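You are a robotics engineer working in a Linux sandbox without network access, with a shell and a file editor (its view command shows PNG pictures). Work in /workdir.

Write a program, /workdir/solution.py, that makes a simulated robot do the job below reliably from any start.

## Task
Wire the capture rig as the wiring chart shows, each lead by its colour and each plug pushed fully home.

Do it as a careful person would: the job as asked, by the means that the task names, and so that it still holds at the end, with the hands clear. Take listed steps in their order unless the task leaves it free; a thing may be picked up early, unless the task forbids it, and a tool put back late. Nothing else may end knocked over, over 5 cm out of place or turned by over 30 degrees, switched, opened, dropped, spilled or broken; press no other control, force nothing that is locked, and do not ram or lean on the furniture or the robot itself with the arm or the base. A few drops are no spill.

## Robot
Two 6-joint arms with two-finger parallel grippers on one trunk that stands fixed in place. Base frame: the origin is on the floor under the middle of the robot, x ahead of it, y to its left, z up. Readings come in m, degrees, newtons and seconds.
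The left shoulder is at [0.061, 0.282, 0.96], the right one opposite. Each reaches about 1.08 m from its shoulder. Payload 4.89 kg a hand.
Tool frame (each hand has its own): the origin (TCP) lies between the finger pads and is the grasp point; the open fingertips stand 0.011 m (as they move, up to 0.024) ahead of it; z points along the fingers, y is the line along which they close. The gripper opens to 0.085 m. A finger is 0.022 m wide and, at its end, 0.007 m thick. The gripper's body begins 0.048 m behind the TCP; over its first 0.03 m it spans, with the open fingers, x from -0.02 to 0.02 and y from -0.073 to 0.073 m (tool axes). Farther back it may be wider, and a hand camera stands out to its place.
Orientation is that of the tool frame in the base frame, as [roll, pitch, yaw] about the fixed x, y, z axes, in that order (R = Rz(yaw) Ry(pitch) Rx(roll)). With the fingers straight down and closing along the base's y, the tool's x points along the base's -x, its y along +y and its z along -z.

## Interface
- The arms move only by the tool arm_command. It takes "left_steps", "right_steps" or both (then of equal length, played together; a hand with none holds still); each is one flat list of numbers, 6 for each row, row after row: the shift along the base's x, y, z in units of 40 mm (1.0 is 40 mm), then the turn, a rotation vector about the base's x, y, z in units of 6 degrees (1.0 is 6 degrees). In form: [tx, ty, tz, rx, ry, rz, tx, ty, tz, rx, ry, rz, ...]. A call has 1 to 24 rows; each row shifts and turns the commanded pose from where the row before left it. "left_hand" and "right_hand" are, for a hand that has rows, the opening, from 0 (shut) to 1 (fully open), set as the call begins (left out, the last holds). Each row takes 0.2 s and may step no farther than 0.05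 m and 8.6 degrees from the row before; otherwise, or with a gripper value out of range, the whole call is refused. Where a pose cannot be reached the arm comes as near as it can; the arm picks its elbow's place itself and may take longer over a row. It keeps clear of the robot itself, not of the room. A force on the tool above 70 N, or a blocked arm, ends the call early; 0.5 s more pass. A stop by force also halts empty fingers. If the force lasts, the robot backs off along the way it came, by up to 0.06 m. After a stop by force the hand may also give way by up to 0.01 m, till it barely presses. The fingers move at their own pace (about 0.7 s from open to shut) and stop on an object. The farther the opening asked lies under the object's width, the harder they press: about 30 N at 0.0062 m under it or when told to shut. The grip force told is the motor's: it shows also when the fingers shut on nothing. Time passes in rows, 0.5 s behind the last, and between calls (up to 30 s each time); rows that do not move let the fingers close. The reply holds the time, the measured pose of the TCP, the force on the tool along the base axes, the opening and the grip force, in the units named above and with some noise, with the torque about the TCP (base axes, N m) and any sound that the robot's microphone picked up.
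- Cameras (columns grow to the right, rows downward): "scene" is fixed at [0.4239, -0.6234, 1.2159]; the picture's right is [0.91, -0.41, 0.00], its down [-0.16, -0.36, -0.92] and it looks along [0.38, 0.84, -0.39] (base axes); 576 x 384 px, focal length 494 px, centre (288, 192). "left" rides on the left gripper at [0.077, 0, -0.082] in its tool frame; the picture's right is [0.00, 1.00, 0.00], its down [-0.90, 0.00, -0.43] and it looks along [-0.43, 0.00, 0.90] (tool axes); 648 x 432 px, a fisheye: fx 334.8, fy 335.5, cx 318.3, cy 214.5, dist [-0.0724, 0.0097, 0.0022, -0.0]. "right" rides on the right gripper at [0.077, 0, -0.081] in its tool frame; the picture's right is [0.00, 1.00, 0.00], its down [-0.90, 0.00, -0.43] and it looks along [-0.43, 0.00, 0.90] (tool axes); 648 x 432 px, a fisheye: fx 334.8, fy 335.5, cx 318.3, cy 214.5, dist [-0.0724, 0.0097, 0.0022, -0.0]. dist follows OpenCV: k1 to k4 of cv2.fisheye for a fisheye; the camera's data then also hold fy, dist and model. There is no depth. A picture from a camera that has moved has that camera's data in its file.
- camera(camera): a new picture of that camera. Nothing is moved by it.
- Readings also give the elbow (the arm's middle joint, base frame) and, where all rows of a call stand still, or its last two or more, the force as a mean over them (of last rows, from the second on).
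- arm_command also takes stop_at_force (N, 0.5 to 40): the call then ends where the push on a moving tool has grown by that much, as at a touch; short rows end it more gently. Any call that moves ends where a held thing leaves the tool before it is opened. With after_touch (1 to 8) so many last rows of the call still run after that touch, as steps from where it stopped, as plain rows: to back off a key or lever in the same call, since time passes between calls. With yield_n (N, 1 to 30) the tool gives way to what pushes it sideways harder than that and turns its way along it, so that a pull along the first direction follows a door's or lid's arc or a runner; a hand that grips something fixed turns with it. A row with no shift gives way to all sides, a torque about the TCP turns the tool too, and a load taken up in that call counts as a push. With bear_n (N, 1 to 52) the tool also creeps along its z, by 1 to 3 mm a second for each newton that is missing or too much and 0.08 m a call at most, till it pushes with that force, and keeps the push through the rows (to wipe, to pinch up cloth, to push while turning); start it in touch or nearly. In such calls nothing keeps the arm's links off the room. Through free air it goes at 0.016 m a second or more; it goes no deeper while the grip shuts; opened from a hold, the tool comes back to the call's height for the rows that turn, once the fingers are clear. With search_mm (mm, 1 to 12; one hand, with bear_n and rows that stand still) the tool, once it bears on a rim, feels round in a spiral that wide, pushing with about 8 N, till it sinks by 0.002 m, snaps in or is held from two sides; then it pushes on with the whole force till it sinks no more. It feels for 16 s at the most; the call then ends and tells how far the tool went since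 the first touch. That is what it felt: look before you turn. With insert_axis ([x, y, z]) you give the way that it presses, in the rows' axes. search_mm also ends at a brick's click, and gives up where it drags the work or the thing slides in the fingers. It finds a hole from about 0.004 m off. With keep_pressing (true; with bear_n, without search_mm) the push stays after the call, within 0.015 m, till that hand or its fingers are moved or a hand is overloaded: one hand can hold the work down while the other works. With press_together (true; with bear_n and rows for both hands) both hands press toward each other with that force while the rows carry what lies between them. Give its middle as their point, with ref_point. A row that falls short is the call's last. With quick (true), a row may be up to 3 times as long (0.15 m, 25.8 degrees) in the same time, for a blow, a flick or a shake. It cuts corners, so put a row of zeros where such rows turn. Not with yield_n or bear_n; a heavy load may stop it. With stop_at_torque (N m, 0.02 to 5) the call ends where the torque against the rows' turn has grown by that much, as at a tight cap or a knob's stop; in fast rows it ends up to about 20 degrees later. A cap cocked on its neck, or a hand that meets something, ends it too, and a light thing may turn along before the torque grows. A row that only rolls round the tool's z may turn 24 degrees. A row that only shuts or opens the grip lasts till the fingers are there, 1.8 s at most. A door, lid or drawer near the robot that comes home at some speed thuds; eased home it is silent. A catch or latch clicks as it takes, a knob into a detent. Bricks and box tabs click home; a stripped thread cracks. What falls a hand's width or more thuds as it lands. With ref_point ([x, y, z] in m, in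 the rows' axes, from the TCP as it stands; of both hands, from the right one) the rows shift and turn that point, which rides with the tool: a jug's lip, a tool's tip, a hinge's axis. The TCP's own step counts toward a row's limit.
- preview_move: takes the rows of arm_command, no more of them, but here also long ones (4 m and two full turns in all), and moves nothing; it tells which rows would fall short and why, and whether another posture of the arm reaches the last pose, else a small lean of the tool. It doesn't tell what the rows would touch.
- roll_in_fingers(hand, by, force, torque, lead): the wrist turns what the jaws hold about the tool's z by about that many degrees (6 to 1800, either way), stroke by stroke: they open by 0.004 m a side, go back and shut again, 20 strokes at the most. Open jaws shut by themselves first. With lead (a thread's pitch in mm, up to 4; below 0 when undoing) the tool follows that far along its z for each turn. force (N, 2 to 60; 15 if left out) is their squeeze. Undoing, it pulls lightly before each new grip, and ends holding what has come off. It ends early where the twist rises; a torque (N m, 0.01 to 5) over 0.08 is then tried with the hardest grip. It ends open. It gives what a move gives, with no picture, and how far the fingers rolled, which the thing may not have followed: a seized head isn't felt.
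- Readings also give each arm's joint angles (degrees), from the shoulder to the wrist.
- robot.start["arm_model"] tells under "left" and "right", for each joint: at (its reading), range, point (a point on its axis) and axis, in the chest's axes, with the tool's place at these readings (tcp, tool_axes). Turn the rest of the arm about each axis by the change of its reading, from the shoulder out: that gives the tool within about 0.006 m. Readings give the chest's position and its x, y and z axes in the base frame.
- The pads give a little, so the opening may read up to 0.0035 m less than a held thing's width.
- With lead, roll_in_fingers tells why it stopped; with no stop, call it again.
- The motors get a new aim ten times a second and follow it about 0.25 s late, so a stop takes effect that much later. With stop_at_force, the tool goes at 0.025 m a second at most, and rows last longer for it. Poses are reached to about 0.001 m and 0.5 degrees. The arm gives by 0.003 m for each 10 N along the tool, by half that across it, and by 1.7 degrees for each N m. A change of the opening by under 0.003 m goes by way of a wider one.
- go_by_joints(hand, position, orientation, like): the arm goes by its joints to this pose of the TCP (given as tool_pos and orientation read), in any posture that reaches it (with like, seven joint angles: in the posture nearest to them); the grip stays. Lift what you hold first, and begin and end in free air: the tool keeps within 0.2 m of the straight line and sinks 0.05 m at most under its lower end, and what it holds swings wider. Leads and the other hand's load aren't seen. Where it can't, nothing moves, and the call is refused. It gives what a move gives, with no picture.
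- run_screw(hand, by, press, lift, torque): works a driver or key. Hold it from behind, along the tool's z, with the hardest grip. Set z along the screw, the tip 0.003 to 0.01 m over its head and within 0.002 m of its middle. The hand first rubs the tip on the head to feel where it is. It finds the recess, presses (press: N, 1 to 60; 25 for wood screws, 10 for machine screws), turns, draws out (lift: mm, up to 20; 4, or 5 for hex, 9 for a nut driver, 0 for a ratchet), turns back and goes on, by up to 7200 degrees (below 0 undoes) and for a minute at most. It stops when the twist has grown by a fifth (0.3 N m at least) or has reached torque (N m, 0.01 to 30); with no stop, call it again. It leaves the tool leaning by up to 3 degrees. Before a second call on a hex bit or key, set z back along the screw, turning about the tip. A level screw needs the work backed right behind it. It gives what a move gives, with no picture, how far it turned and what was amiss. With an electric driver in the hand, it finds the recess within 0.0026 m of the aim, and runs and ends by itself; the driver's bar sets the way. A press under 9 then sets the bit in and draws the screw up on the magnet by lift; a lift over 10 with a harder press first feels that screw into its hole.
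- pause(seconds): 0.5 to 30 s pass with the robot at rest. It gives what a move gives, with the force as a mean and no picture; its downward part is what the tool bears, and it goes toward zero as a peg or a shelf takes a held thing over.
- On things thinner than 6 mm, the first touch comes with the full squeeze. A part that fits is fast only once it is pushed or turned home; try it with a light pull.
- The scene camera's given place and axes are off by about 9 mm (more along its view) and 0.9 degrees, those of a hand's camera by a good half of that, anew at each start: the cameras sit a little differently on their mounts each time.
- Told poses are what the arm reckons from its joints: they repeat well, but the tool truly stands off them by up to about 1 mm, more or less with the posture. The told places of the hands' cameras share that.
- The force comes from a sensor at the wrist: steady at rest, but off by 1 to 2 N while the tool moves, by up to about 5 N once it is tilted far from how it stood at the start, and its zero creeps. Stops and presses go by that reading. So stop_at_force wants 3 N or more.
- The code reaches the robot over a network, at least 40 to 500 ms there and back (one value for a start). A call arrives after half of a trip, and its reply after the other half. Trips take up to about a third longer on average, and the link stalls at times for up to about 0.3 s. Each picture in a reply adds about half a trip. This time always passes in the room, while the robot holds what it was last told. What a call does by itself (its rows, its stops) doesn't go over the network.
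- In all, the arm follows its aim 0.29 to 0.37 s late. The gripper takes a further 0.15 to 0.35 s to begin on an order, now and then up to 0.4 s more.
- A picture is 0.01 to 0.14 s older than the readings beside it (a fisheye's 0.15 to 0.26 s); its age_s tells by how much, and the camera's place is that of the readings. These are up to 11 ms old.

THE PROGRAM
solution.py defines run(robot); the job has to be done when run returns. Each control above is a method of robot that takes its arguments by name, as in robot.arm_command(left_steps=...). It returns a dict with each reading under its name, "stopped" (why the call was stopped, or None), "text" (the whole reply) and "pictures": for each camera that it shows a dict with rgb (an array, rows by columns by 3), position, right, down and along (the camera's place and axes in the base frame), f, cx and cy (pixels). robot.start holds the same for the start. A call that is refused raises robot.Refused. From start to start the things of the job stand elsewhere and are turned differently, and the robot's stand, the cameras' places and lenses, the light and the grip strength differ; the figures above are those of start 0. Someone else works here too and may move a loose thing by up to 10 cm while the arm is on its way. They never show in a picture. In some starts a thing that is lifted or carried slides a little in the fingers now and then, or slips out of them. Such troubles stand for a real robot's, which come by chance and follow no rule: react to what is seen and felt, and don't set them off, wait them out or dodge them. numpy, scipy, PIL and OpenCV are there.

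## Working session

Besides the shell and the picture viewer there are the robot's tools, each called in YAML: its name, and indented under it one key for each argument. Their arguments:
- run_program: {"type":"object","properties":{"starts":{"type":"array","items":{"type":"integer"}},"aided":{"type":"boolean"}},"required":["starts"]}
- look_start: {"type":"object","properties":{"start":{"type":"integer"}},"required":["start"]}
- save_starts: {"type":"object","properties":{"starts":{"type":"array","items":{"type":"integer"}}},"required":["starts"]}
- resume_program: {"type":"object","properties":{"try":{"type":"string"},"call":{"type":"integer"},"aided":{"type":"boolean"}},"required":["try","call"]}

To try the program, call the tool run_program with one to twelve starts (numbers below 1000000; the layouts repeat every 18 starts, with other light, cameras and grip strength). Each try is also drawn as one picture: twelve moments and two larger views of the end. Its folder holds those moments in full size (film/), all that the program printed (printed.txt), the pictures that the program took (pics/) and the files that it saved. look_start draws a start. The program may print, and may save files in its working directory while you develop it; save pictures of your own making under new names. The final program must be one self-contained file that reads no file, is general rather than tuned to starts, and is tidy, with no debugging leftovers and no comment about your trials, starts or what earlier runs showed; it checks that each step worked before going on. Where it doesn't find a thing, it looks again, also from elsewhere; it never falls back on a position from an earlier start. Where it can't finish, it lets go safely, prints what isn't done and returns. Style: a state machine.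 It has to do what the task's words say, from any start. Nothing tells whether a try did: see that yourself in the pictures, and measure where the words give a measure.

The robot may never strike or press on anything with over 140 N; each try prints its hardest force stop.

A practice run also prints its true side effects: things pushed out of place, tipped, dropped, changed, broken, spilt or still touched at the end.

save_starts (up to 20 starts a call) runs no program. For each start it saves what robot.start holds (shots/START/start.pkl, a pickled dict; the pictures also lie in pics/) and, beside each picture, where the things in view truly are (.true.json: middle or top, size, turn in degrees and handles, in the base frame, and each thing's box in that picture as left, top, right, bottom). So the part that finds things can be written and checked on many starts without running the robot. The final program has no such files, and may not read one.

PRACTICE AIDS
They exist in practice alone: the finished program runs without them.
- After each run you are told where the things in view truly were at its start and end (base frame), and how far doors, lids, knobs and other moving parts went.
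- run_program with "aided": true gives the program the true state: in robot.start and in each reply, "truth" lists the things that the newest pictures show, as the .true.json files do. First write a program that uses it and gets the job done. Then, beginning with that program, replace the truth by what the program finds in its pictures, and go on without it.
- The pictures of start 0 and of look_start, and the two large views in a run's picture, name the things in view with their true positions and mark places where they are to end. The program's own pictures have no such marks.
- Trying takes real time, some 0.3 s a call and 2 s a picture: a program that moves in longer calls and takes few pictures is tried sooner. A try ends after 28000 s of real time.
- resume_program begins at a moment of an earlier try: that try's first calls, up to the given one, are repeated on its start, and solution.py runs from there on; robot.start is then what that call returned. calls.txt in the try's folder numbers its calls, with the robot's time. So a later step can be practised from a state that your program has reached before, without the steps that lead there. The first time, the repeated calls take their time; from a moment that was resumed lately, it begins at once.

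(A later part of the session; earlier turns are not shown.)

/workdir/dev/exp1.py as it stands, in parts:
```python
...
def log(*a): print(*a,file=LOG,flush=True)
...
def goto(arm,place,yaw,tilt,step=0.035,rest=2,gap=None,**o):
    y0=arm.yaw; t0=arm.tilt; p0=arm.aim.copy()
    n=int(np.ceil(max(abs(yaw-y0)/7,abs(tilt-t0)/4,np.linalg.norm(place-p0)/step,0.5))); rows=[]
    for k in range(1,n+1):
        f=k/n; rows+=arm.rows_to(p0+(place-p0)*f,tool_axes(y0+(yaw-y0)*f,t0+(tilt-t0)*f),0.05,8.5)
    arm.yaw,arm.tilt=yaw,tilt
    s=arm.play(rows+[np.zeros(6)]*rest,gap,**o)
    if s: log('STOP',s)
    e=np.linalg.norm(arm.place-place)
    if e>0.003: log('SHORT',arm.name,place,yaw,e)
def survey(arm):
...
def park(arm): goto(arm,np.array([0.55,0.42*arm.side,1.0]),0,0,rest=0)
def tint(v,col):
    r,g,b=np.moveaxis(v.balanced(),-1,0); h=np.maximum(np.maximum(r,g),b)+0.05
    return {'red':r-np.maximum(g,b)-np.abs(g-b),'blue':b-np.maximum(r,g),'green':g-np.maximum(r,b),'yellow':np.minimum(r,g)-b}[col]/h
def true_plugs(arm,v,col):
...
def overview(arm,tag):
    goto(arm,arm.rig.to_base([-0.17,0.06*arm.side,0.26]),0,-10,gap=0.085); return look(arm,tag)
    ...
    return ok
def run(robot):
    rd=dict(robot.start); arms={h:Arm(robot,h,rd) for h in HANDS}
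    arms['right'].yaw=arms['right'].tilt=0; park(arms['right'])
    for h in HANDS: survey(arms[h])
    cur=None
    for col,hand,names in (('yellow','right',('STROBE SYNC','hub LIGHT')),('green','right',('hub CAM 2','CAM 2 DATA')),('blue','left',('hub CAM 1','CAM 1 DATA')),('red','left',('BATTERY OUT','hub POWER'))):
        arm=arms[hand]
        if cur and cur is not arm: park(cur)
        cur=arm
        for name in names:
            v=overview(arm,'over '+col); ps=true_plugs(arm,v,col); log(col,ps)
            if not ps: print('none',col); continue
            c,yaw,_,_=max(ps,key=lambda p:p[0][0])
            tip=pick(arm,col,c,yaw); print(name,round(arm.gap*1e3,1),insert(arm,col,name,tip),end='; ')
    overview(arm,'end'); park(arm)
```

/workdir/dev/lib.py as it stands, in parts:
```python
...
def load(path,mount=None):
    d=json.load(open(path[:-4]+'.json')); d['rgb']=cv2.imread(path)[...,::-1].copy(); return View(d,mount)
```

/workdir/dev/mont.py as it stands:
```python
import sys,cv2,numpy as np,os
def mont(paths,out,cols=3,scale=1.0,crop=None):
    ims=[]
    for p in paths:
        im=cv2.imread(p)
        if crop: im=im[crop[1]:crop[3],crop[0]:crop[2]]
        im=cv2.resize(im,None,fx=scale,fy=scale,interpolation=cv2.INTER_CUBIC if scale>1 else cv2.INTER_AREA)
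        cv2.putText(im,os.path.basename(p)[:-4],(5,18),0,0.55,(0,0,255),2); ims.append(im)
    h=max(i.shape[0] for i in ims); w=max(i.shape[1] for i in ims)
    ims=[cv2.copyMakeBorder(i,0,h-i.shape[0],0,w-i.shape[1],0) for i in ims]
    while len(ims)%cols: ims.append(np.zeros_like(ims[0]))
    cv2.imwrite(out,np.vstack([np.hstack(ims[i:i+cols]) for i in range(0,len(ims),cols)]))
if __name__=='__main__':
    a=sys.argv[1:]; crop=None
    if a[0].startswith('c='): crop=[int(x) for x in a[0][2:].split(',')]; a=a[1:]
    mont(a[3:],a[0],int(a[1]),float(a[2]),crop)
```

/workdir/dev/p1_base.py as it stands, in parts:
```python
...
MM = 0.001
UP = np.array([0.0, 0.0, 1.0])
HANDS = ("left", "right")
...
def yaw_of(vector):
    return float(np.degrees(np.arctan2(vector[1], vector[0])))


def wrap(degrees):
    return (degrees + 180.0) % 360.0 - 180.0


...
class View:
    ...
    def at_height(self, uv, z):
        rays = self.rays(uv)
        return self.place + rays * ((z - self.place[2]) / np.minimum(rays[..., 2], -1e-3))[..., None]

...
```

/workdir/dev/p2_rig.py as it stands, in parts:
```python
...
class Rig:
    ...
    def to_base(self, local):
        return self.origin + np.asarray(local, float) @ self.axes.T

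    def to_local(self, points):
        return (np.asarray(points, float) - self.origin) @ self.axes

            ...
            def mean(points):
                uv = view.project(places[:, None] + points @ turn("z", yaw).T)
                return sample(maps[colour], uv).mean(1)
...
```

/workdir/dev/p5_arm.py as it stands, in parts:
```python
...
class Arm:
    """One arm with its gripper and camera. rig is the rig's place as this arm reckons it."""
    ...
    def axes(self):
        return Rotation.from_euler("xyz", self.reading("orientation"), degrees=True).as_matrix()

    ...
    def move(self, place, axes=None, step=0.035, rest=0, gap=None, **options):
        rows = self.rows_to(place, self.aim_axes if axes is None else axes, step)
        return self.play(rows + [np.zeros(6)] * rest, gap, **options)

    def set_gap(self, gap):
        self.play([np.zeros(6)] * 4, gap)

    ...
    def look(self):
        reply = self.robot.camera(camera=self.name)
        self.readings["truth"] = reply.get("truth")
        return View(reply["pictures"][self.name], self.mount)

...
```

```bash
cd /workdir; for s in 0 3 9; do echo == $s; grep -v '^  ' runs/005_start$s/log.txt | grep -v '^pre' | cut -c1-190 | sed 's/array//g'; done; grep -A9 '^pre STROBE' runs/005_start3/log.txt;  grep -A9 '^pre hub POWER' runs/005_start3/log.txt; grep -A9 '^pre hub LIGHT' runs/005_start0/log.txt
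```

```text
== 0
left [0.8621 0.0653 0.7909] 0.13187478390618879 [-0.0014  0.0004  0.0027 -0.0089 -0.001   0.0071] 0.17100350620147858
right [0.8619 0.0657 0.7896] 0.12502424542946078 [-0.006  -0.0042  0.0028 -0.0066 -0.0093 -0.0045] 0.12234099577343827
yellow [(([ 0.755, -0.013,  0.747]), 68.0, 88, [0.739, 0.754]), (([ 0.801, -0.043,  0.746]), 68.0, 90, [0.74, 0.752])]
grip yellow [ 0.801 -0.043  0.746] 68.0 gap 0.0123 [-0.03 -0.19 -0.74] [-0.59  0.12  0.26]
yellow [(([ 0.76 , -0.016,  0.747]), 55.0, 88, [0.739, 0.754])]
grip yellow [ 0.76  -0.016  0.747] 55.0 gap 0.0127 [-0.85 -0.43  4.84] [-2.54  1.56  5.84]
SHORT right [0.692  0.0053 1.0496] 0 0.0030711954327288142
green [(([0.768, 0.068, 0.747]), -68.0, 90, [0.74, 0.754]), (([0.806, 0.101, 0.747]), -67.0, 90, [0.74, 0.754])]
SHORT right [0.8361 0.0301 0.885 ] -67.0 0.0034059633306044185
grip green [0.806 0.101 0.747] -67.0 gap 0.0148 [-0.37 -0.08  2.19] [-1.11 -0.27  4.85]
SHORT right [0.8033 0.1074 0.86  ] -67.0 0.010529181749546843
SHORT right [0.7883 0.0395 0.8582] 0.12502424542946078 0.010651893767660342
SHORT right [0.8033 0.0396 0.8082] 0.12502424542946078 0.010139057190401349
SHORT right [0.8243 0.0396 0.8082] 0.12502424542946078 0.010486138003946637
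SHORT right [0.8276 0.0394 0.8891] 0.12502424542946078 0.010856378685525421
SHORT right [0.692  0.0053 1.0496] 0 0.010314648319483775
green [(([0.773, 0.052, 0.747]), -54.0, 90, [0.74, 0.754]), (([0.826, 0.048, 0.747]), -59.99999999999999, 90, [0.74, 0.754])]
SHORT right [ 0.8645 -0.0187  0.885 ] -59.99999999999999 0.011058357390149492
SHORT right [0.8225 0.054  0.8265] -59.99999999999999 0.010705895825191054
SHORT right [0.8225 0.054  0.7785] -59.99999999999999 0.009850896559880034
SHORT right [0.8225 0.054  0.7665] -59.99999999999999 0.02007841326369883
grip green [0.826 0.048 0.747] -59.99999999999999 gap 0.0227 [-17.16 -11.58  48.  ] [-15.47  -7.29  36.07]
blue [(([0.668, 0.091, 0.747]), 100.0, 90, [0.74, 0.754]), (([0.721, 0.079, 0.747]), 105.00000000000001, 90, [0.74, 0.754])]
grip blue [0.721 0.079 0.747] 105.00000000000001 gap 0.0152 [0.1  0.12 0.19] [0.02 0.02 0.25]
blue [(([0.653, 0.141, 0.747]), 79.0, 90, [0.74, 0.754])]
grip blue [0.653 0.141 0.747] 79.0 gap 0.0148 [0.04 0.16 0.32] [-0.27  0.29  0.32]
red [(([0.648, 0.183, 0.746]), -91.99999999999999, 90, [0.74, 0.752]), (([0.679, 0.176, 0.747]), -100.99999999999999, 88, [0.74, 0.754])]
grip red [0.679 0.176 0.747] -100.99999999999999 gap 0.012 [ 0.09 -0.21  4.93] [0.08 0.02 3.55]
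SHORT left [0.68   0.1813 0.86  ] -100.99999999999999 0.004446185365174477
red [(([0.621, 0.182, 0.746]), -103.00000000000001, 90, [0.74, 0.752]), (([0.719, 0.175, 0.746]), -76.0, 90, [0.74, 0.752])]
grip red [0.719 0.175 0.746] -76.0 gap 0.0123 [-0.69  0.62 -0.43] [-0.69  0.24  0.68]
== 3
left [ 0.8128 -0.0358  0.7904] -0.009358240007103736 [ 0.0057 -0.0035 -0.0016 -0.0043  0.0105 -0.0025] 0.18166571065712292
right [ 0.8128 -0.035   0.7905] -0.20744363098070304 [ 0.0037 -0.0078 -0.0042  0.001  -0.0038  0.0034] 0.22622360945718598
yellow [(([ 0.715, -0.166,  0.746]), 92.0, 90, [0.74, 0.752]), (([ 0.764, -0.18 ,  0.746]), 92.0, 90, [0.74, 0.752])]
SHORT right [ 0.7643 -0.1874  0.7785] 92.0 0.005720964498880901
STOP stopped in row 4 (right hand): the force on the tool passed its limit at 70 N (the readings are from after the stop); the commanded pose is now the measured one
SHORT right [ 0.7643 -0.1874  0.7665] 92.0 0.012068567127610504
grip yellow [ 0.764 -0.18   0.746] 92.0 gap 0.012 [-11.2  -3.2   2. ] [-1.19 -0.41 -0.01]
yellow [(([ 0.702, -0.17 ,  0.746]), 77.99999999999999, 90, [0.74, 0.752])]
grip yellow [ 0.702 -0.17   0.746] 77.99999999999999 gap 0.0124 [-0.6  -0.47  1.55] [ 0.83 -0.51  1.88]
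green [(([0.732, 0.017, 0.747]), -89.0, 90, [0.74, 0.754]), (([0.78 , 0.034, 0.747]), -89.0, 90, [0.74, 0.754])]
SHORT right [0.7799 0.0409 0.7785] -89.0 0.022649878544098306
SHORT right [0.7799 0.0409 0.7665] -89.0 0.03394111454468805
grip green [0.78  0.034 0.747] -89.0 gap 0.0104 [-21.83 -14.35  58.26] [-17.66 -13.35  57.99]
green [(([0.732, 0.017, 0.747]), -89.0, 90, [0.74, 0.754]), (([0.78 , 0.034, 0.747]), -89.0, 90, [0.74, 0.754])]
SHORT right [0.7799 0.0409 0.7785] -89.0 0.022583305753997515
SHORT right [0.7799 0.0409 0.7665] -89.0 0.0333844066946317
grip green [0.78  0.034 0.747] -89.0 gap 0.0032 [-19.23 -15.07  57.56] [-16.13 -13.06  57.08]
blue [(([ 0.622, -0.18 ,  0.747]), 58.00000000000001, 90, [0.74, 0.754]), (([ 0.679, -0.21 ,  0.747]), 59.00000000000001, 90, [0.74, 0.754])]
grip blue [ 0.679 -0.21   0.747] 59.00000000000001 gap 0.0152 [-0.05 -0.39  0.05] [-0.23 -0.65 -0.14]
blue [(([ 0.55 , -0.15 ,  0.546]), 113.0, 2, [0.52, 0.573]), (([ 0.78 , -0.016,  0.75 ]), 31.0, 90, [0.74, 0.761])]
grip blue [ 0.78  -0.016  0.75 ] 31.0 gap 0.0204 [-0.11 -0.51  0.16] [-0.06 -0.71  0.12]
red [(([0.63 , 0.011, 0.746]), -74.0, 90, [0.74, 0.752]), (([0.672, 0.04 , 0.746]), -74.0, 90, [0.74, 0.752])]
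grip red [0.672 0.04  0.746] -74.0 gap 0.0124 [0.64 0.88 0.03] [ 0.55  0.77 -0.14]
red [(([0.631, 0.011, 0.746]), -75.0, 90, [0.74, 0.752])]
grip red [0.631 0.011 0.746] -75.0 gap 0.0128 [0.74 1.18 0.22] [ 0.15  1.22 -0.03]
== 9
left [ 0.8123 -0.0345  0.7907] 0.2208587958630983 [-0.0006 -0.0008 -0.0044 -0.0023  0.0047 -0.0061] 0.1224577827501507
right [ 0.8124 -0.0344  0.7893] 0.07438166516782778 [ 0.0042 -0.0042  0.0135  0.0004 -0.003  -0.0007] 0.1478860234889794
yellow [(([ 0.715, -0.154,  0.746]), 101.0, 90, [0.74, 0.752]), (([ 0.765, -0.161,  0.746]), 101.0, 90, [0.74, 0.752])]
SHORT right [ 0.7664 -0.1683  0.7785] 101.0 0.014735700418288996
SHORT right [ 0.7664 -0.1683  0.7665] 101.0 0.024980438405582443
grip yellow [ 0.765 -0.161  0.746] 101.0 gap 0.0043 [-14.8   -2.57  48.13] [-8.53 -0.51 48.05]
SHORT right [ 0.7664 -0.1683  0.86  ] 101.0 0.015589777054008854
SHORT right [ 0.7373 -0.2845  0.872 ] 0.07438166516782778 0.016139402534809572
SHORT right [ 0.7523 -0.2845  0.822 ] 0.07438166516782778 0.01584499053843801
SHORT right [ 0.7733 -0.2845  0.822 ] 0.07438166516782778 0.015399391468050512
SHORT right [ 0.7846 -0.2847  0.9034] 0.07438166516782778 0.015476205369131862
SHORT right [ 0.6425 -0.0947  1.0493] 0 0.014792490599724784
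yellow [(([ 0.715, -0.154,  0.746]), 101.0, 90, [0.74, 0.752]), (([ 0.765, -0.161,  0.746]), 101.0, 90, [0.74, 0.752])]
SHORT right [ 0.7503 -0.0854  0.884 ] 101.0 0.015356332940282318
SHORT right [ 0.7664 -0.1683  0.8265] 101.0 0.015645007608511806
SHORT right [ 0.7664 -0.1683  0.7785] 101.0 0.01669711556576217
SHORT right [ 0.7664 -0.1683  0.7665] 101.0 0.01676447647363768
grip yellow [ 0.765 -0.161  0.746] 101.0 gap 0.0 [-0.19  5.1   2.18] [2.42 7.82 0.38]
SHORT right [ 0.7664 -0.1683  0.86  ] 101.0 0.01587609641651794
SHORT right [ 0.7401 -0.1125  0.8732] 0.07438166516782778 0.015295631295839036
SHORT right [ 0.7551 -0.1125  0.8232] 0.07438166516782778 0.01509263654730759
SHORT right [ 0.7761 -0.1125  0.8232] 0.07438166516782778 0.015330383809985774
SHORT right [ 0.7897 -0.1124  0.9042] 0.07438166516782778 0.015178784462358322
SHORT right [ 0.6425 -0.0947  1.0493] 0 0.015469076095745106
green [(([0.725, 0.095, 0.747]), -89.0, 90, [0.74, 0.754]), (([0.773, 0.111, 0.747]), -89.0, 90, [0.74, 0.754])]
SHORT right [0.7743 0.034  0.885 ] -89.0 0.015479316616428027
SHORT right [0.7729 0.1179 0.8265] -89.0 0.027396045756460347
SHORT right [0.7729 0.1179 0.7785] -89.0 0.027589808641339513
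SHORT right [0.7729 0.1179 0.7665] -89.0 0.036714345895466405
grip green [0.773 0.111 0.747] -89.0 gap 0.0 [-9.74 -6.63 17.18] [-2.74 -1.64  5.88]
SHORT right [0.7729 0.1179 0.86  ] -89.0 0.01847065782653794
SHORT right [ 0.7504 -0.0605  0.882 ] 0.07438166516782778 0.018089093117028714
SHORT right [ 0.7654 -0.0605  0.832 ] 0.07438166516782778 0.01842167755793744
SHORT right [ 0.7864 -0.0605  0.832 ] 0.07438166516782778 0.017488676867589377
SHORT right [ 0.8004 -0.0605  0.912 ] 0.07438166516782778 0.01785134817153846
SHORT right [ 0.6425 -0.0947  1.0493] 0 0.017738996979162473
green [(([0.725, 0.095, 0.747]), -89.0, 90, [0.74, 0.754]), (([0.773, 0.111, 0.747]), -89.0, 90, [0.74, 0.754])]
SHORT right [0.7743 0.034  0.885 ] -89.0 0.01702456488283169
SHORT right [0.7729 0.1179 0.8265] -89.0 0.01786435784632882
SHORT right [0.7729 0.1179 0.7785] -89.0 0.024572142622528662
SHORT right [0.7729 0.1179 0.7665] -89.0 0.03418797303061418
grip green [0.773 0.111 0.747] -89.0 gap 0.0091 [-17.86 -14.64  35.07] [-14.56 -12.96  35.64]
SHORT right [0.7729 0.1179 0.86  ] -89.0 0.025684179158744498
SHORT right [ 0.7472 -0.1995  0.8847] 0.07438166516782778 0.026666774266053017
SHORT right [ 0.7622 -0.1995  0.8347] 0.07438166516782778 0.02672342237733042
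SHORT right [ 0.7832 -0.1995  0.8347] 0.07438166516782778 0.02613761825112573
SHORT right [ 0.7901 -0.1998  0.9163] 0.07438166516782778 0.02641204303353114
SHORT right [ 0.55 -0.42  1.  ] 0 0.02582460067455062
blue [(([ 0.723, -0.07 ,  0.747]), 87.0, 90, [0.74, 0.754]), (([ 0.77 , -0.089,  0.747]), 87.0, 90, [0.74, 0.754])]
SHORT left [ 0.7696 -0.0959  0.7785] 87.0 0.015138698471115718
SHORT left [ 0.7696 -0.0959  0.7665] 87.0 0.025736556301467477
grip blue [ 0.77  -0.089  0.747] 87.0 gap 0.0 [-18.47  15.06  42.29] [-9.74 11.24 40.82]
blue [(([ 0.723, -0.07 ,  0.747]), 87.0, 90, [0.74, 0.754]), (([ 0.77 , -0.088,  0.747]), 87.0, 90, [0.74, 0.754])]
SHORT left [ 0.7696 -0.0949  0.7785] 87.0 0.015023762965147217
SHORT left [ 0.7696 -0.0949  0.7665] 87.0 0.025551461974182222
grip blue [ 0.77  -0.088  0.747] 87.0 gap 0.0048 [-19.6   15.25  44.45] [-11.9   11.96  43.03]
red [(([ 0.619, -0.021,  0.746]), -76.0, 90, [0.74, 0.752]), (([0.662, 0.006, 0.746]), -76.0, 90, [0.74, 0.752])]
grip red [0.662 0.006 0.746] -76.0 gap 0.0125 [ 0.08 -0.7   1.89] [-0.8  -0.58  3.08]
SHORT left [0.7407 0.2253 0.8606] 0.2208587958630983 0.0032201254896697755
SHORT left [0.7844 0.2257 0.8923] 0.2208587958630983 0.0032539074581479266
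SHORT left [0.6421 0.0249 1.0507] 0 0.0033033496628452237
red [(([ 0.619, -0.02 ,  0.746]), -78.0, 90, [0.74, 0.752])]
SHORT left [ 0.635  -0.0953  0.884 ] -78.0 0.0037892361809065255
SHORT left [ 0.6179 -0.0147  0.7785] -78.0 0.003351702791293948
grip red [ 0.619 -0.02   0.746] -78.0 gap 0.0125 [-0.61 -0.3   2.39] [-1.31  0.05  5.02]
SHORT left [ 0.6179 -0.0147  0.86  ] -78.0 0.003154011840966017
SHORT left [0.7413 0.0433 0.8605] 0.2208587958630983 0.0037445291774928897
SHORT left [0.7563 0.0433 0.8105] 0.2208587958630983 0.003780016327864898
SHORT left [0.7773 0.0434 0.8105] 0.2208587958630983 0.003569862671001185
SHORT left [0.7845 0.0441 0.8929] 0.2208587958630983 0.003613297210662232
SHORT left [0.6421 0.0249 1.0507] 0 0.003843359288496908
SHORT left [0.55 0.42 1.  ] 0 0.0034102785809959416
pre STROBE SYNC [ 1.3143 -0.4229 -0.0721] [ 0.14  0.15 -0.46]
   0 [ 1.7 -0.2 -0.1] [ 0.1 -0.1  0.2] []
   2 [ 2.8 -0.7 -0.2] [-2.4  0.1 -0.2] []
   4 [ 5.2 -1.5 -0.5] [-4.2 -2.  -1.4] []
   6 [ 7.1 -1.6 -0.4] [-3.3 -2.7 -0.5] []
   8 [ 9.3 -1.2 -0.3] [-2.7 -3.6 -0.2] []
   10 [10.4 -1.6 -0.3] [-5.3 -2.9  0.4] []
   12 [11.5 -1.4 -0.2] [-7.7 -2.7  1.1] []
   14 [12.6 -1.5  0. ] [-10.7  -3.3   2. ] []
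   16 [15.3 -1.3 -0.4] [-9.5 -2.9  1.6] []
pre hub POWER [-1.6512 -0.5301  0.8432] [-0.31  0.24 -0.03]
   0 [-2.2 -0.6  0.5] [ 0.1  0.1 -0.5] []
   2 [ 0.  -0.4  0.5] [ 0.4  0.5 -0.3] []
   4 [ 1.5 -0.7 -0.1] [-3.   1.6 -1.5] []
   6 [ 3.   0.8 -0.6] [-4.2  4.8 -2.5] []
   8 [ 4.6  0.8 -0.6] [-6.6  4.8 -1.8] []
   10 [ 5.4  1.  -0.4] [-9.5  5.1 -1. ] []
   12 [ 7.7  0.6 -0.4] [-8.3  5.7 -1.8] []
   14 [10.   0.7 -1. ] [-8.7  6.3 -0.9] ['snap']
   16 [10.   0.7 -0.9] [-14.5   7.4   0.5] ['snap']
pre hub LIGHT [-0.3518 -0.7147 -1.9221] [-0.47  0.29 -0.32]
   0 [-1.8 -0.7 -1.9] [-3.1  0.1 -0.2] []
   2 [-1.4 -0.2 -1.7] [-10.1  -1.1   0.5] []
   4 [-1.3 -0.2 -1.6] [-15.1  -0.2   1.6] []
   6 [-1.2 -0.  -1.5] [-18.8  -1.2   2.8] []
   8 [-1.   0.2 -1.4] [-26.3  -3.1   3.8] []
  relax [-15.9   0.5  -0.6]
SHORT right [0.692  0.0053 1.0496] 0 0.0030711954327288142
green [(array([0.768, 0.068, 0.747]), -68.0, 90, [0.74, 0.754]), (array([0.806, 0.101, 0.747]), -67.0, 90, [0.74, 0.754])]
SHORT right [0.8361 0.0301 0.885 ] -67.0 0.0034059633306044185
```

View /workdir/runs/005_start0/film.png

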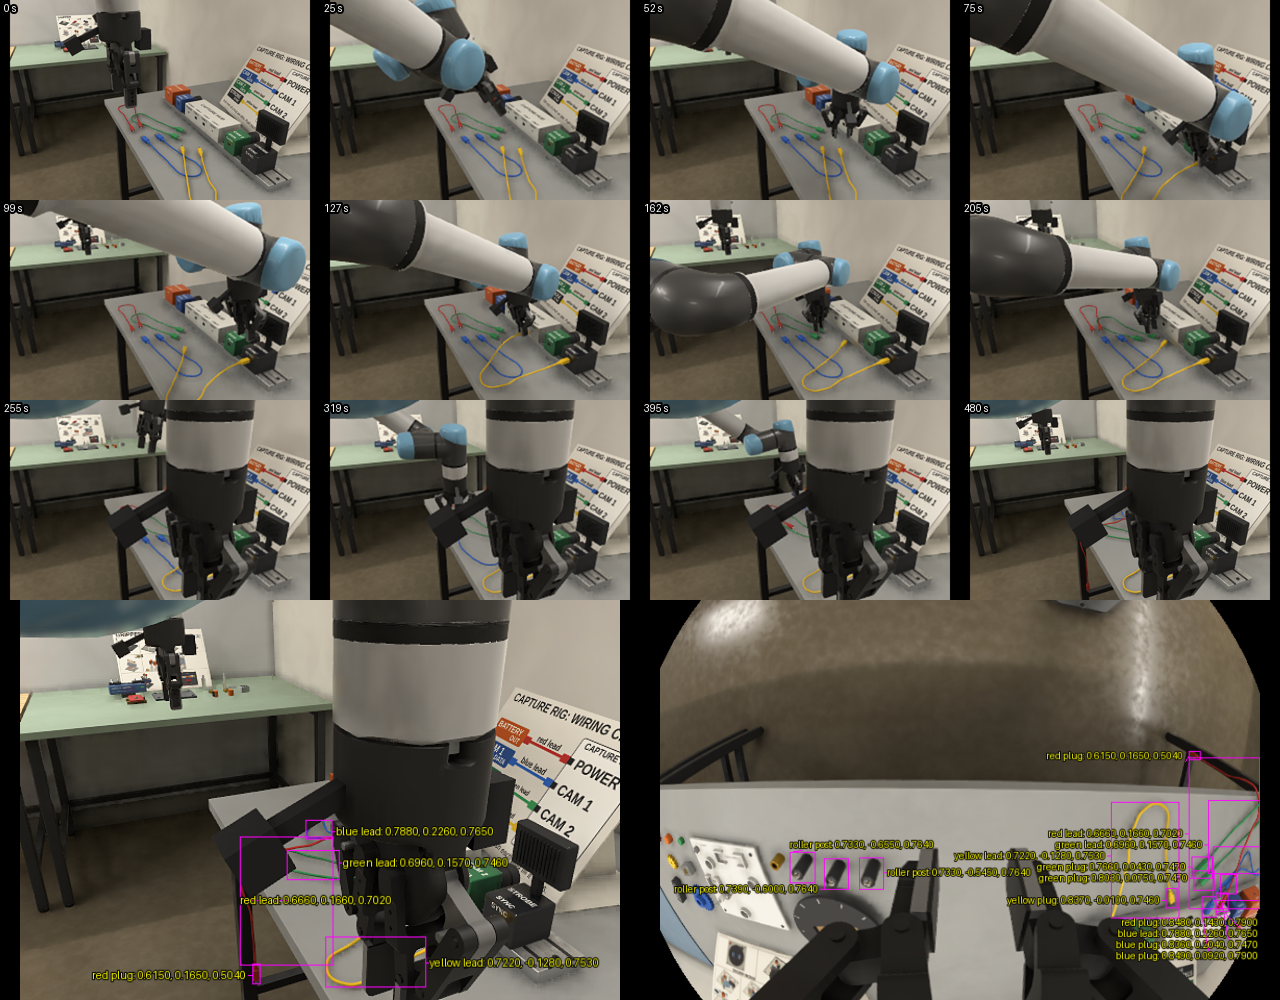

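```bash
cd /workdir; grep -A13 '^pre CAM 1 DATA' runs/005_start0/log.txt | cut -c1-100; grep -A11 '^pre hub CAM 1' runs/005_start3/log.txt| cut -c1-100; cat > dev/tags.py <<'EOF'
import pickle,glob,sys,numpy as np,json
def recs(run):
    R=pickle.load(open(run+'/rec.pkl','rb')); fs=[f for f in sorted(glob.glob(run+'/pics/*.png')) if not f.split('/')[-1].startswith('000') and 'scene' not in f]
    for r,f in zip(R,fs): r['file']=f
    return R[:len(fs)]
if __name__=='__main__':
    print(' '.join(r['file'] for r in recs(sys.argv[1]) if any(r['tag'].startswith(t) for t in sys.argv[2:])))
EOF
python3 dev/mont.py v/m.png 3 0.9 $(python3 dev/tags.py runs/005_start0 over end)
```

```text
pre CAM 1 DATA [-0.924   0.3931  0.4023] [-0.4   0.22 -0.57]
   0 [-0.9  0.2  0.8] [-0.4 -0.   0. ] []
   2 [1.  0.1 0.7] [-0.1  0.4  0.5] []
   4 [ 3.2  0.2 -0.1] [-0.2  0.3 -0.9] []
   6 [ 4.6  0.3 -0.3] [-2.2 -1.1 -2.1] []
   8 [6.1 0.1 0.1] [-3.6 -0.7 -1.8] []
   10 [ 8.1  0.2 -0.1] [-3.  -0.7 -1.5] []
   12 [ 9.6 -0.2 -0.1] [-7.1  0.3 -0.6] []
   14 [10.3  0.3  0. ] [-9.8 -0.9 -0.2] []
   16 [13.1 -0.  -0.2] [-8.8 -0.4 -1.5] ['snap']
   18 [14.5 -0.  -0.2] [-10.6  -0.8  -1. ] ['snap']
   20 [14.6 -0.  -0.2] [-14.7   0.3   0.1] ['snap']
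  relax [-11.8  -0.9  -0.9]
red [(array([0.648, 0.183, 0.746]), -91.99999999999999, 90, [0.74, 0.752]), (array([0.679, 0.176, 0.
pre hub CAM 1 [-0.4143 -1.0308  0.8894] [-0.56  0.15 -0.73]
   0 [-0.8 -1.2  1. ] [-0.4  0.3  0.2] []
   2 [ 0.7 -0.9  0.9] [-2.5  0.2  0.6] []
   4 [ 0.9 -1.   0.9] [-5.2  0.3  0.2] []
   6 [ 1.2 -1.2  0.8] [-12.    0.9   1.6] []
   8 [ 1.3 -1.6  0.5] [-18.1   1.9   2.2] []
   10 [ 1.5 -2.   0.1] [-24.8   2.    3. ] []
  relax [-14.3  -0.1  -1. ]
blue [(array([ 0.55 , -0.15 ,  0.546]), 113.0, 2, [0.52, 0.573]), (array([ 0.78 , -0.016,  0.75 ]), 
grip blue [ 0.78  -0.016  0.75 ] 31.0 gap 0.0204 [-0.11 -0.51  0.16] [-0.06 -0.71  0.12]
pre CAM 1 DATA [-0.69   -1.6309  0.3622] [-0.69  0.2  -1.  ]
   0 [-0.7 -0.8  0.7] [ 0.4 -0.2  0.6] []
```

View /workdir/v/m.png

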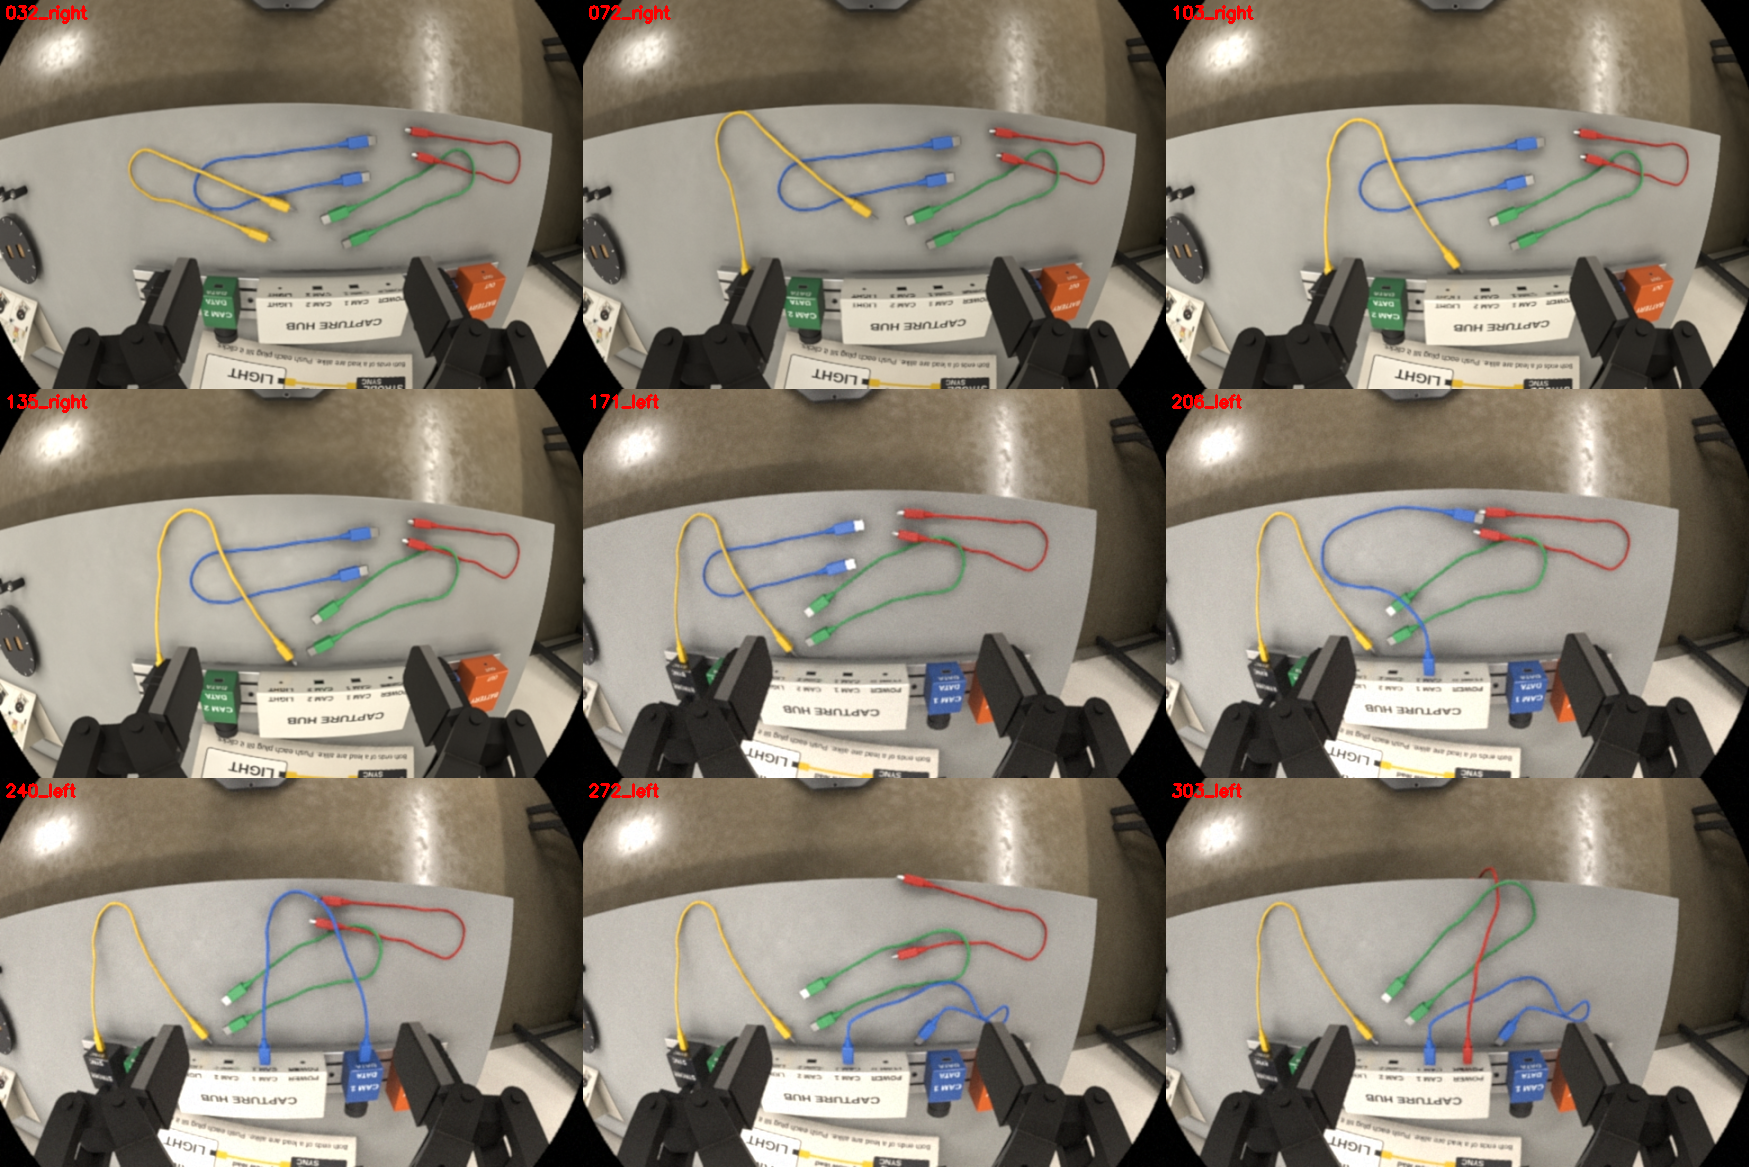

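```bash
cd /workdir/dev; python3 - <<'EOF'
s=open('exp1.py').read()
s=s[:s.index('def run(robot)')]
s=s.replace("    y0=arm.yaw; t0=arm.tilt; p0=arm.aim.copy()\n","    if np.linalg.norm(arm.aim-arm.place)>0.002: arm.aim,arm.aim_axes=arm.place,arm.axes\n    y0=arm.yaw; t0=arm.tilt; p0=arm.aim.copy()\n")
open('expbase.py','w').write(s)
EOF
cat > exp2.py <<'EOF'
def apex(arm,v,col):
    ps=true_plugs(arm,v,col); m=tint(v,col)>0.25
    vv,uu=np.nonzero(m); P=v.at_height(np.c_[uu,vv].astype(float),0.742); L=arm.rig.to_local(P)
    P=P[(L[:,0]<-0.008)&(L[:,0]>-0.4)&(np.abs(L[:,1])<0.5)]
    c=(ps[0][0]+ps[1][0])/2; P=P[np.linalg.norm(P-c,axis=1)<0.27]; d=np.linalg.norm(P-c,axis=1); A=P[d>d.max()-0.006].mean(0)
    log('apex',col,A,d.max()); return A,yaw_of(c-A)
def hang_lay(arm,col,lane,pics=False):
    goto(arm,arm.rig.to_base([-0.17,0.2*arm.side,0.24]),0,-10,gap=0.085); v=look(arm,'over '+col)
    A,u=apex(arm,v,col); yaw=wrap(u+90*arm.side)
    goto(arm,np.r_[A[:2],0.86],yaw,0,gap=0.03); look(arm,'apex')
    goto(arm,np.r_[A[:2],0.775],yaw,0,step=0.015,rest=0)
    arm.move(np.r_[A[:2],0.7635],step=0.002,stop_at_force=4); log('down',arm.place); arm.move(arm.aim+UP*0.0012,gap=0,rest=5); log('gap',arm.gap,arm.force); look(arm,'apexgrip')
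    goto(arm,arm.rig.to_base([-0.14,0.2*arm.side,0.27]),yaw,0,step=0.02); log('lifted',arm.force,arm.gap); look(arm,'hang'); arm.robot.camera(camera='scene')
    yaw=90*arm.side
    goto(arm,arm.rig.to_base([-0.17,lane,0.27]),yaw,0,step=0.015,rest=6); look(arm,'hang2'); arm.robot.camera(camera='scene')
    log([t for t in arm.readings['truth'] if t['name']==col+' plug'],arm.place)
    for x,z in ((-0.13,0.22),(-0.14,0.18),(-0.19,0.135),(-0.245,0.07),(-0.285,0.0),(-0.295,-0.02)):
        goto(arm,arm.rig.to_base([x,lane,z]),yaw,0,step=0.01,rest=0)
        if pics: arm.robot.camera(camera='scene')
    arm.set_gap(0.03); goto(arm,arm.aim+UP*0.1,yaw,0,step=0.02,rest=0)
    v=overview(arm,'laid '+col); log('laid',col,[(arm.rig.to_local(p[0]),)+p[1:] for p in true_plugs(arm,v,col)]); return v
def run(robot):
    rd=dict(robot.start); arms={h:Arm(robot,h,rd) for h in HANDS}; L,R=arms['left'],arms['right']
    R.yaw=R.tilt=0; park(R)
    for h in HANDS: survey(arms[h])
    first=abs(robot.start['left_tool_pos'][0]-0.6621)<0.002
    if first:
        P=R.rig.to_base([-0.06,-0.1,0.04]); goto(R,P,0,10)
        for d in ([0,0,0],[0,0,0],[2,0,0],[2,0,0],[2,0,0],[2,0,0],[2,0,0],[-10,0,0],[0,0,10],[0,0,-10],[0,10,0],[0,-10,0],[0,0,0.5],[0,0,0.5],[0,0,0.5],[0,0,-0.5],[0,0,-0.5],[0,0,-0.5],[0,0.5,0],[0,0.5,0],[0,-0.5,0],[0,-0.5,0]):
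            R.move(R.aim+np.array(d)*MM,rest=1,step=0.005); log('step',d,np.round((R.place-R.aim)*1e3,1),np.round(Rotation.from_matrix(R.axes@R.aim_axes.T).as_rotvec(degrees=True),2))
    for col,arm,lane in (('yellow',R,-0.2),('green',L,-0.03),('blue',R,0.06),('red',L,0.22)):
        hang_lay(arm,col,lane,pics=(col=='green')); park(arm)
EOF
cat p1_base.py p2_rig.py p5_arm.py expbase.py exp2.py > ../solution.py
```

```text
(no output)
```

run_program:
  starts: [0,9]
  aided: true

```text
start 0: the program ran to its end; ended at 293 s after 152 calls; force stops 0; side effects: none; picture: runs/006_start0/film.png
truly, at the start (base frame, m): red lead middle [0.68, 0.319, 0.743]; red plug middle [0.65, 0.183, 0.746], turned 176.0 degrees; red plug middle [0.686, 0.196, 0.747], turned 170.0 degrees; blue lead middle [0.717, -0.042, 0.743]; blue plug middle [0.668, 0.091, 0.747], turned 10.0 degrees; blue plug middle [0.718, 0.085, 0.747], turned 11.0 degrees; green lead middle [0.731, 0.205, 0.744]; green plug middle [0.768, 0.068, 0.747], turned -158.0 degrees; green plug middle [0.806, 0.101, 0.747], turned -157.0 degrees; yellow lead middle [0.728, -0.151, 0.744]; yellow plug middle [0.755, -0.013, 0.747], turned -22.0 degrees; yellow plug middle [0.801, -0.043, 0.746], turned -22.0 degrees
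truly, at the end (base frame, m): red lead middle [0.652, 0.277, 0.743]; red plug middle [0.783, 0.198, 0.747], turned -108.0 degrees; red plug middle [0.776, 0.333, 0.746], turned -86.0 degrees; blue lead middle [0.733, -0.038, 0.743]; blue plug middle [0.668, 0.091, 0.747], turned 11.0 degrees; blue plug middle [0.722, 0.086, 0.747], turned 26.0 degrees; green lead middle [0.598, 0.037, 0.726]; green plug middle [0.732, -0.004, 0.749], turned -96.0 degrees; green plug middle [0.712, 0.046, 0.75], turned -100.0 degrees; yellow lead middle [0.646, -0.134, 0.742]; yellow plug middle [0.77, -0.098, 0.747], turned -109.0 degrees; yellow plug middle [0.779, -0.211, 0.746], turned -108.0 degrees; roller post middle [0.733, -0.545, 0.764], turned -90.0 degrees; roller post middle [0.739, -0.6, 0.764], turned -90.0 degrees; roller post middle [0.733, -0.655, 0.764], turned -90.0 degrees

start 9: the program ran to its end; ended at 218 s after 129 calls; force stops 0; side effects: none; picture: runs/006_start9/film.png
truly, at the start (base frame, m): red lead middle [0.609, 0.119, 0.743]; red plug middle [0.619, -0.021, 0.746], turned -166.0 degrees; red plug middle [0.662, 0.006, 0.746], turned -166.0 degrees; blue lead middle [0.671, -0.167, 0.743]; blue plug middle [0.723, -0.07, 0.747], turned -3.0 degrees; blue plug middle [0.77, -0.089, 0.747], turned -3.0 degrees; green lead middle [0.747, 0.235, 0.743]; green plug middle [0.725, 0.095, 0.747], turned -179.0 degrees; green plug middle [0.773, 0.111, 0.747], turned -179.0 degrees; yellow lead middle [0.764, -0.288, 0.743]; yellow plug middle [0.715, -0.154, 0.746], turned 11.0 degrees; yellow plug middle [0.765, -0.161, 0.746], turned 11.0 degrees
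truly, at the end (base frame, m): red lead middle [0.593, 0.192, 0.742]; red plug middle [0.687, 0.078, 0.747], turned -158.0 degrees; red plug middle [0.723, 0.248, 0.746], turned -77.0 degrees; blue lead middle [0.616, 0.051, 0.743]; blue plug middle [0.731, 0.097, 0.747], turned -39.0 degrees; blue plug middle [0.705, -0.045, 0.747], turned -84.0 degrees; green lead middle [0.588, -0.045, 0.742]; green plug middle [0.704, -0.141, 0.749], turned -112.0 degrees; green plug middle [0.724, -0.015, 0.747], turned -96.0 degrees; yellow lead middle [0.528, -0.227, 0.752]; yellow plug middle [0.661, -0.152, 0.746], turned -73.0 degrees; yellow plug middle [0.645, -0.287, 0.746], turned -96.0 degrees; roller post middle [0.683, -0.645, 0.764], turned -90.0 degrees; roller post middle [0.689, -0.7, 0.764], turned -90.0 degrees; roller post middle [0.683, -0.755, 0.764], turned -90.0 degrees
```

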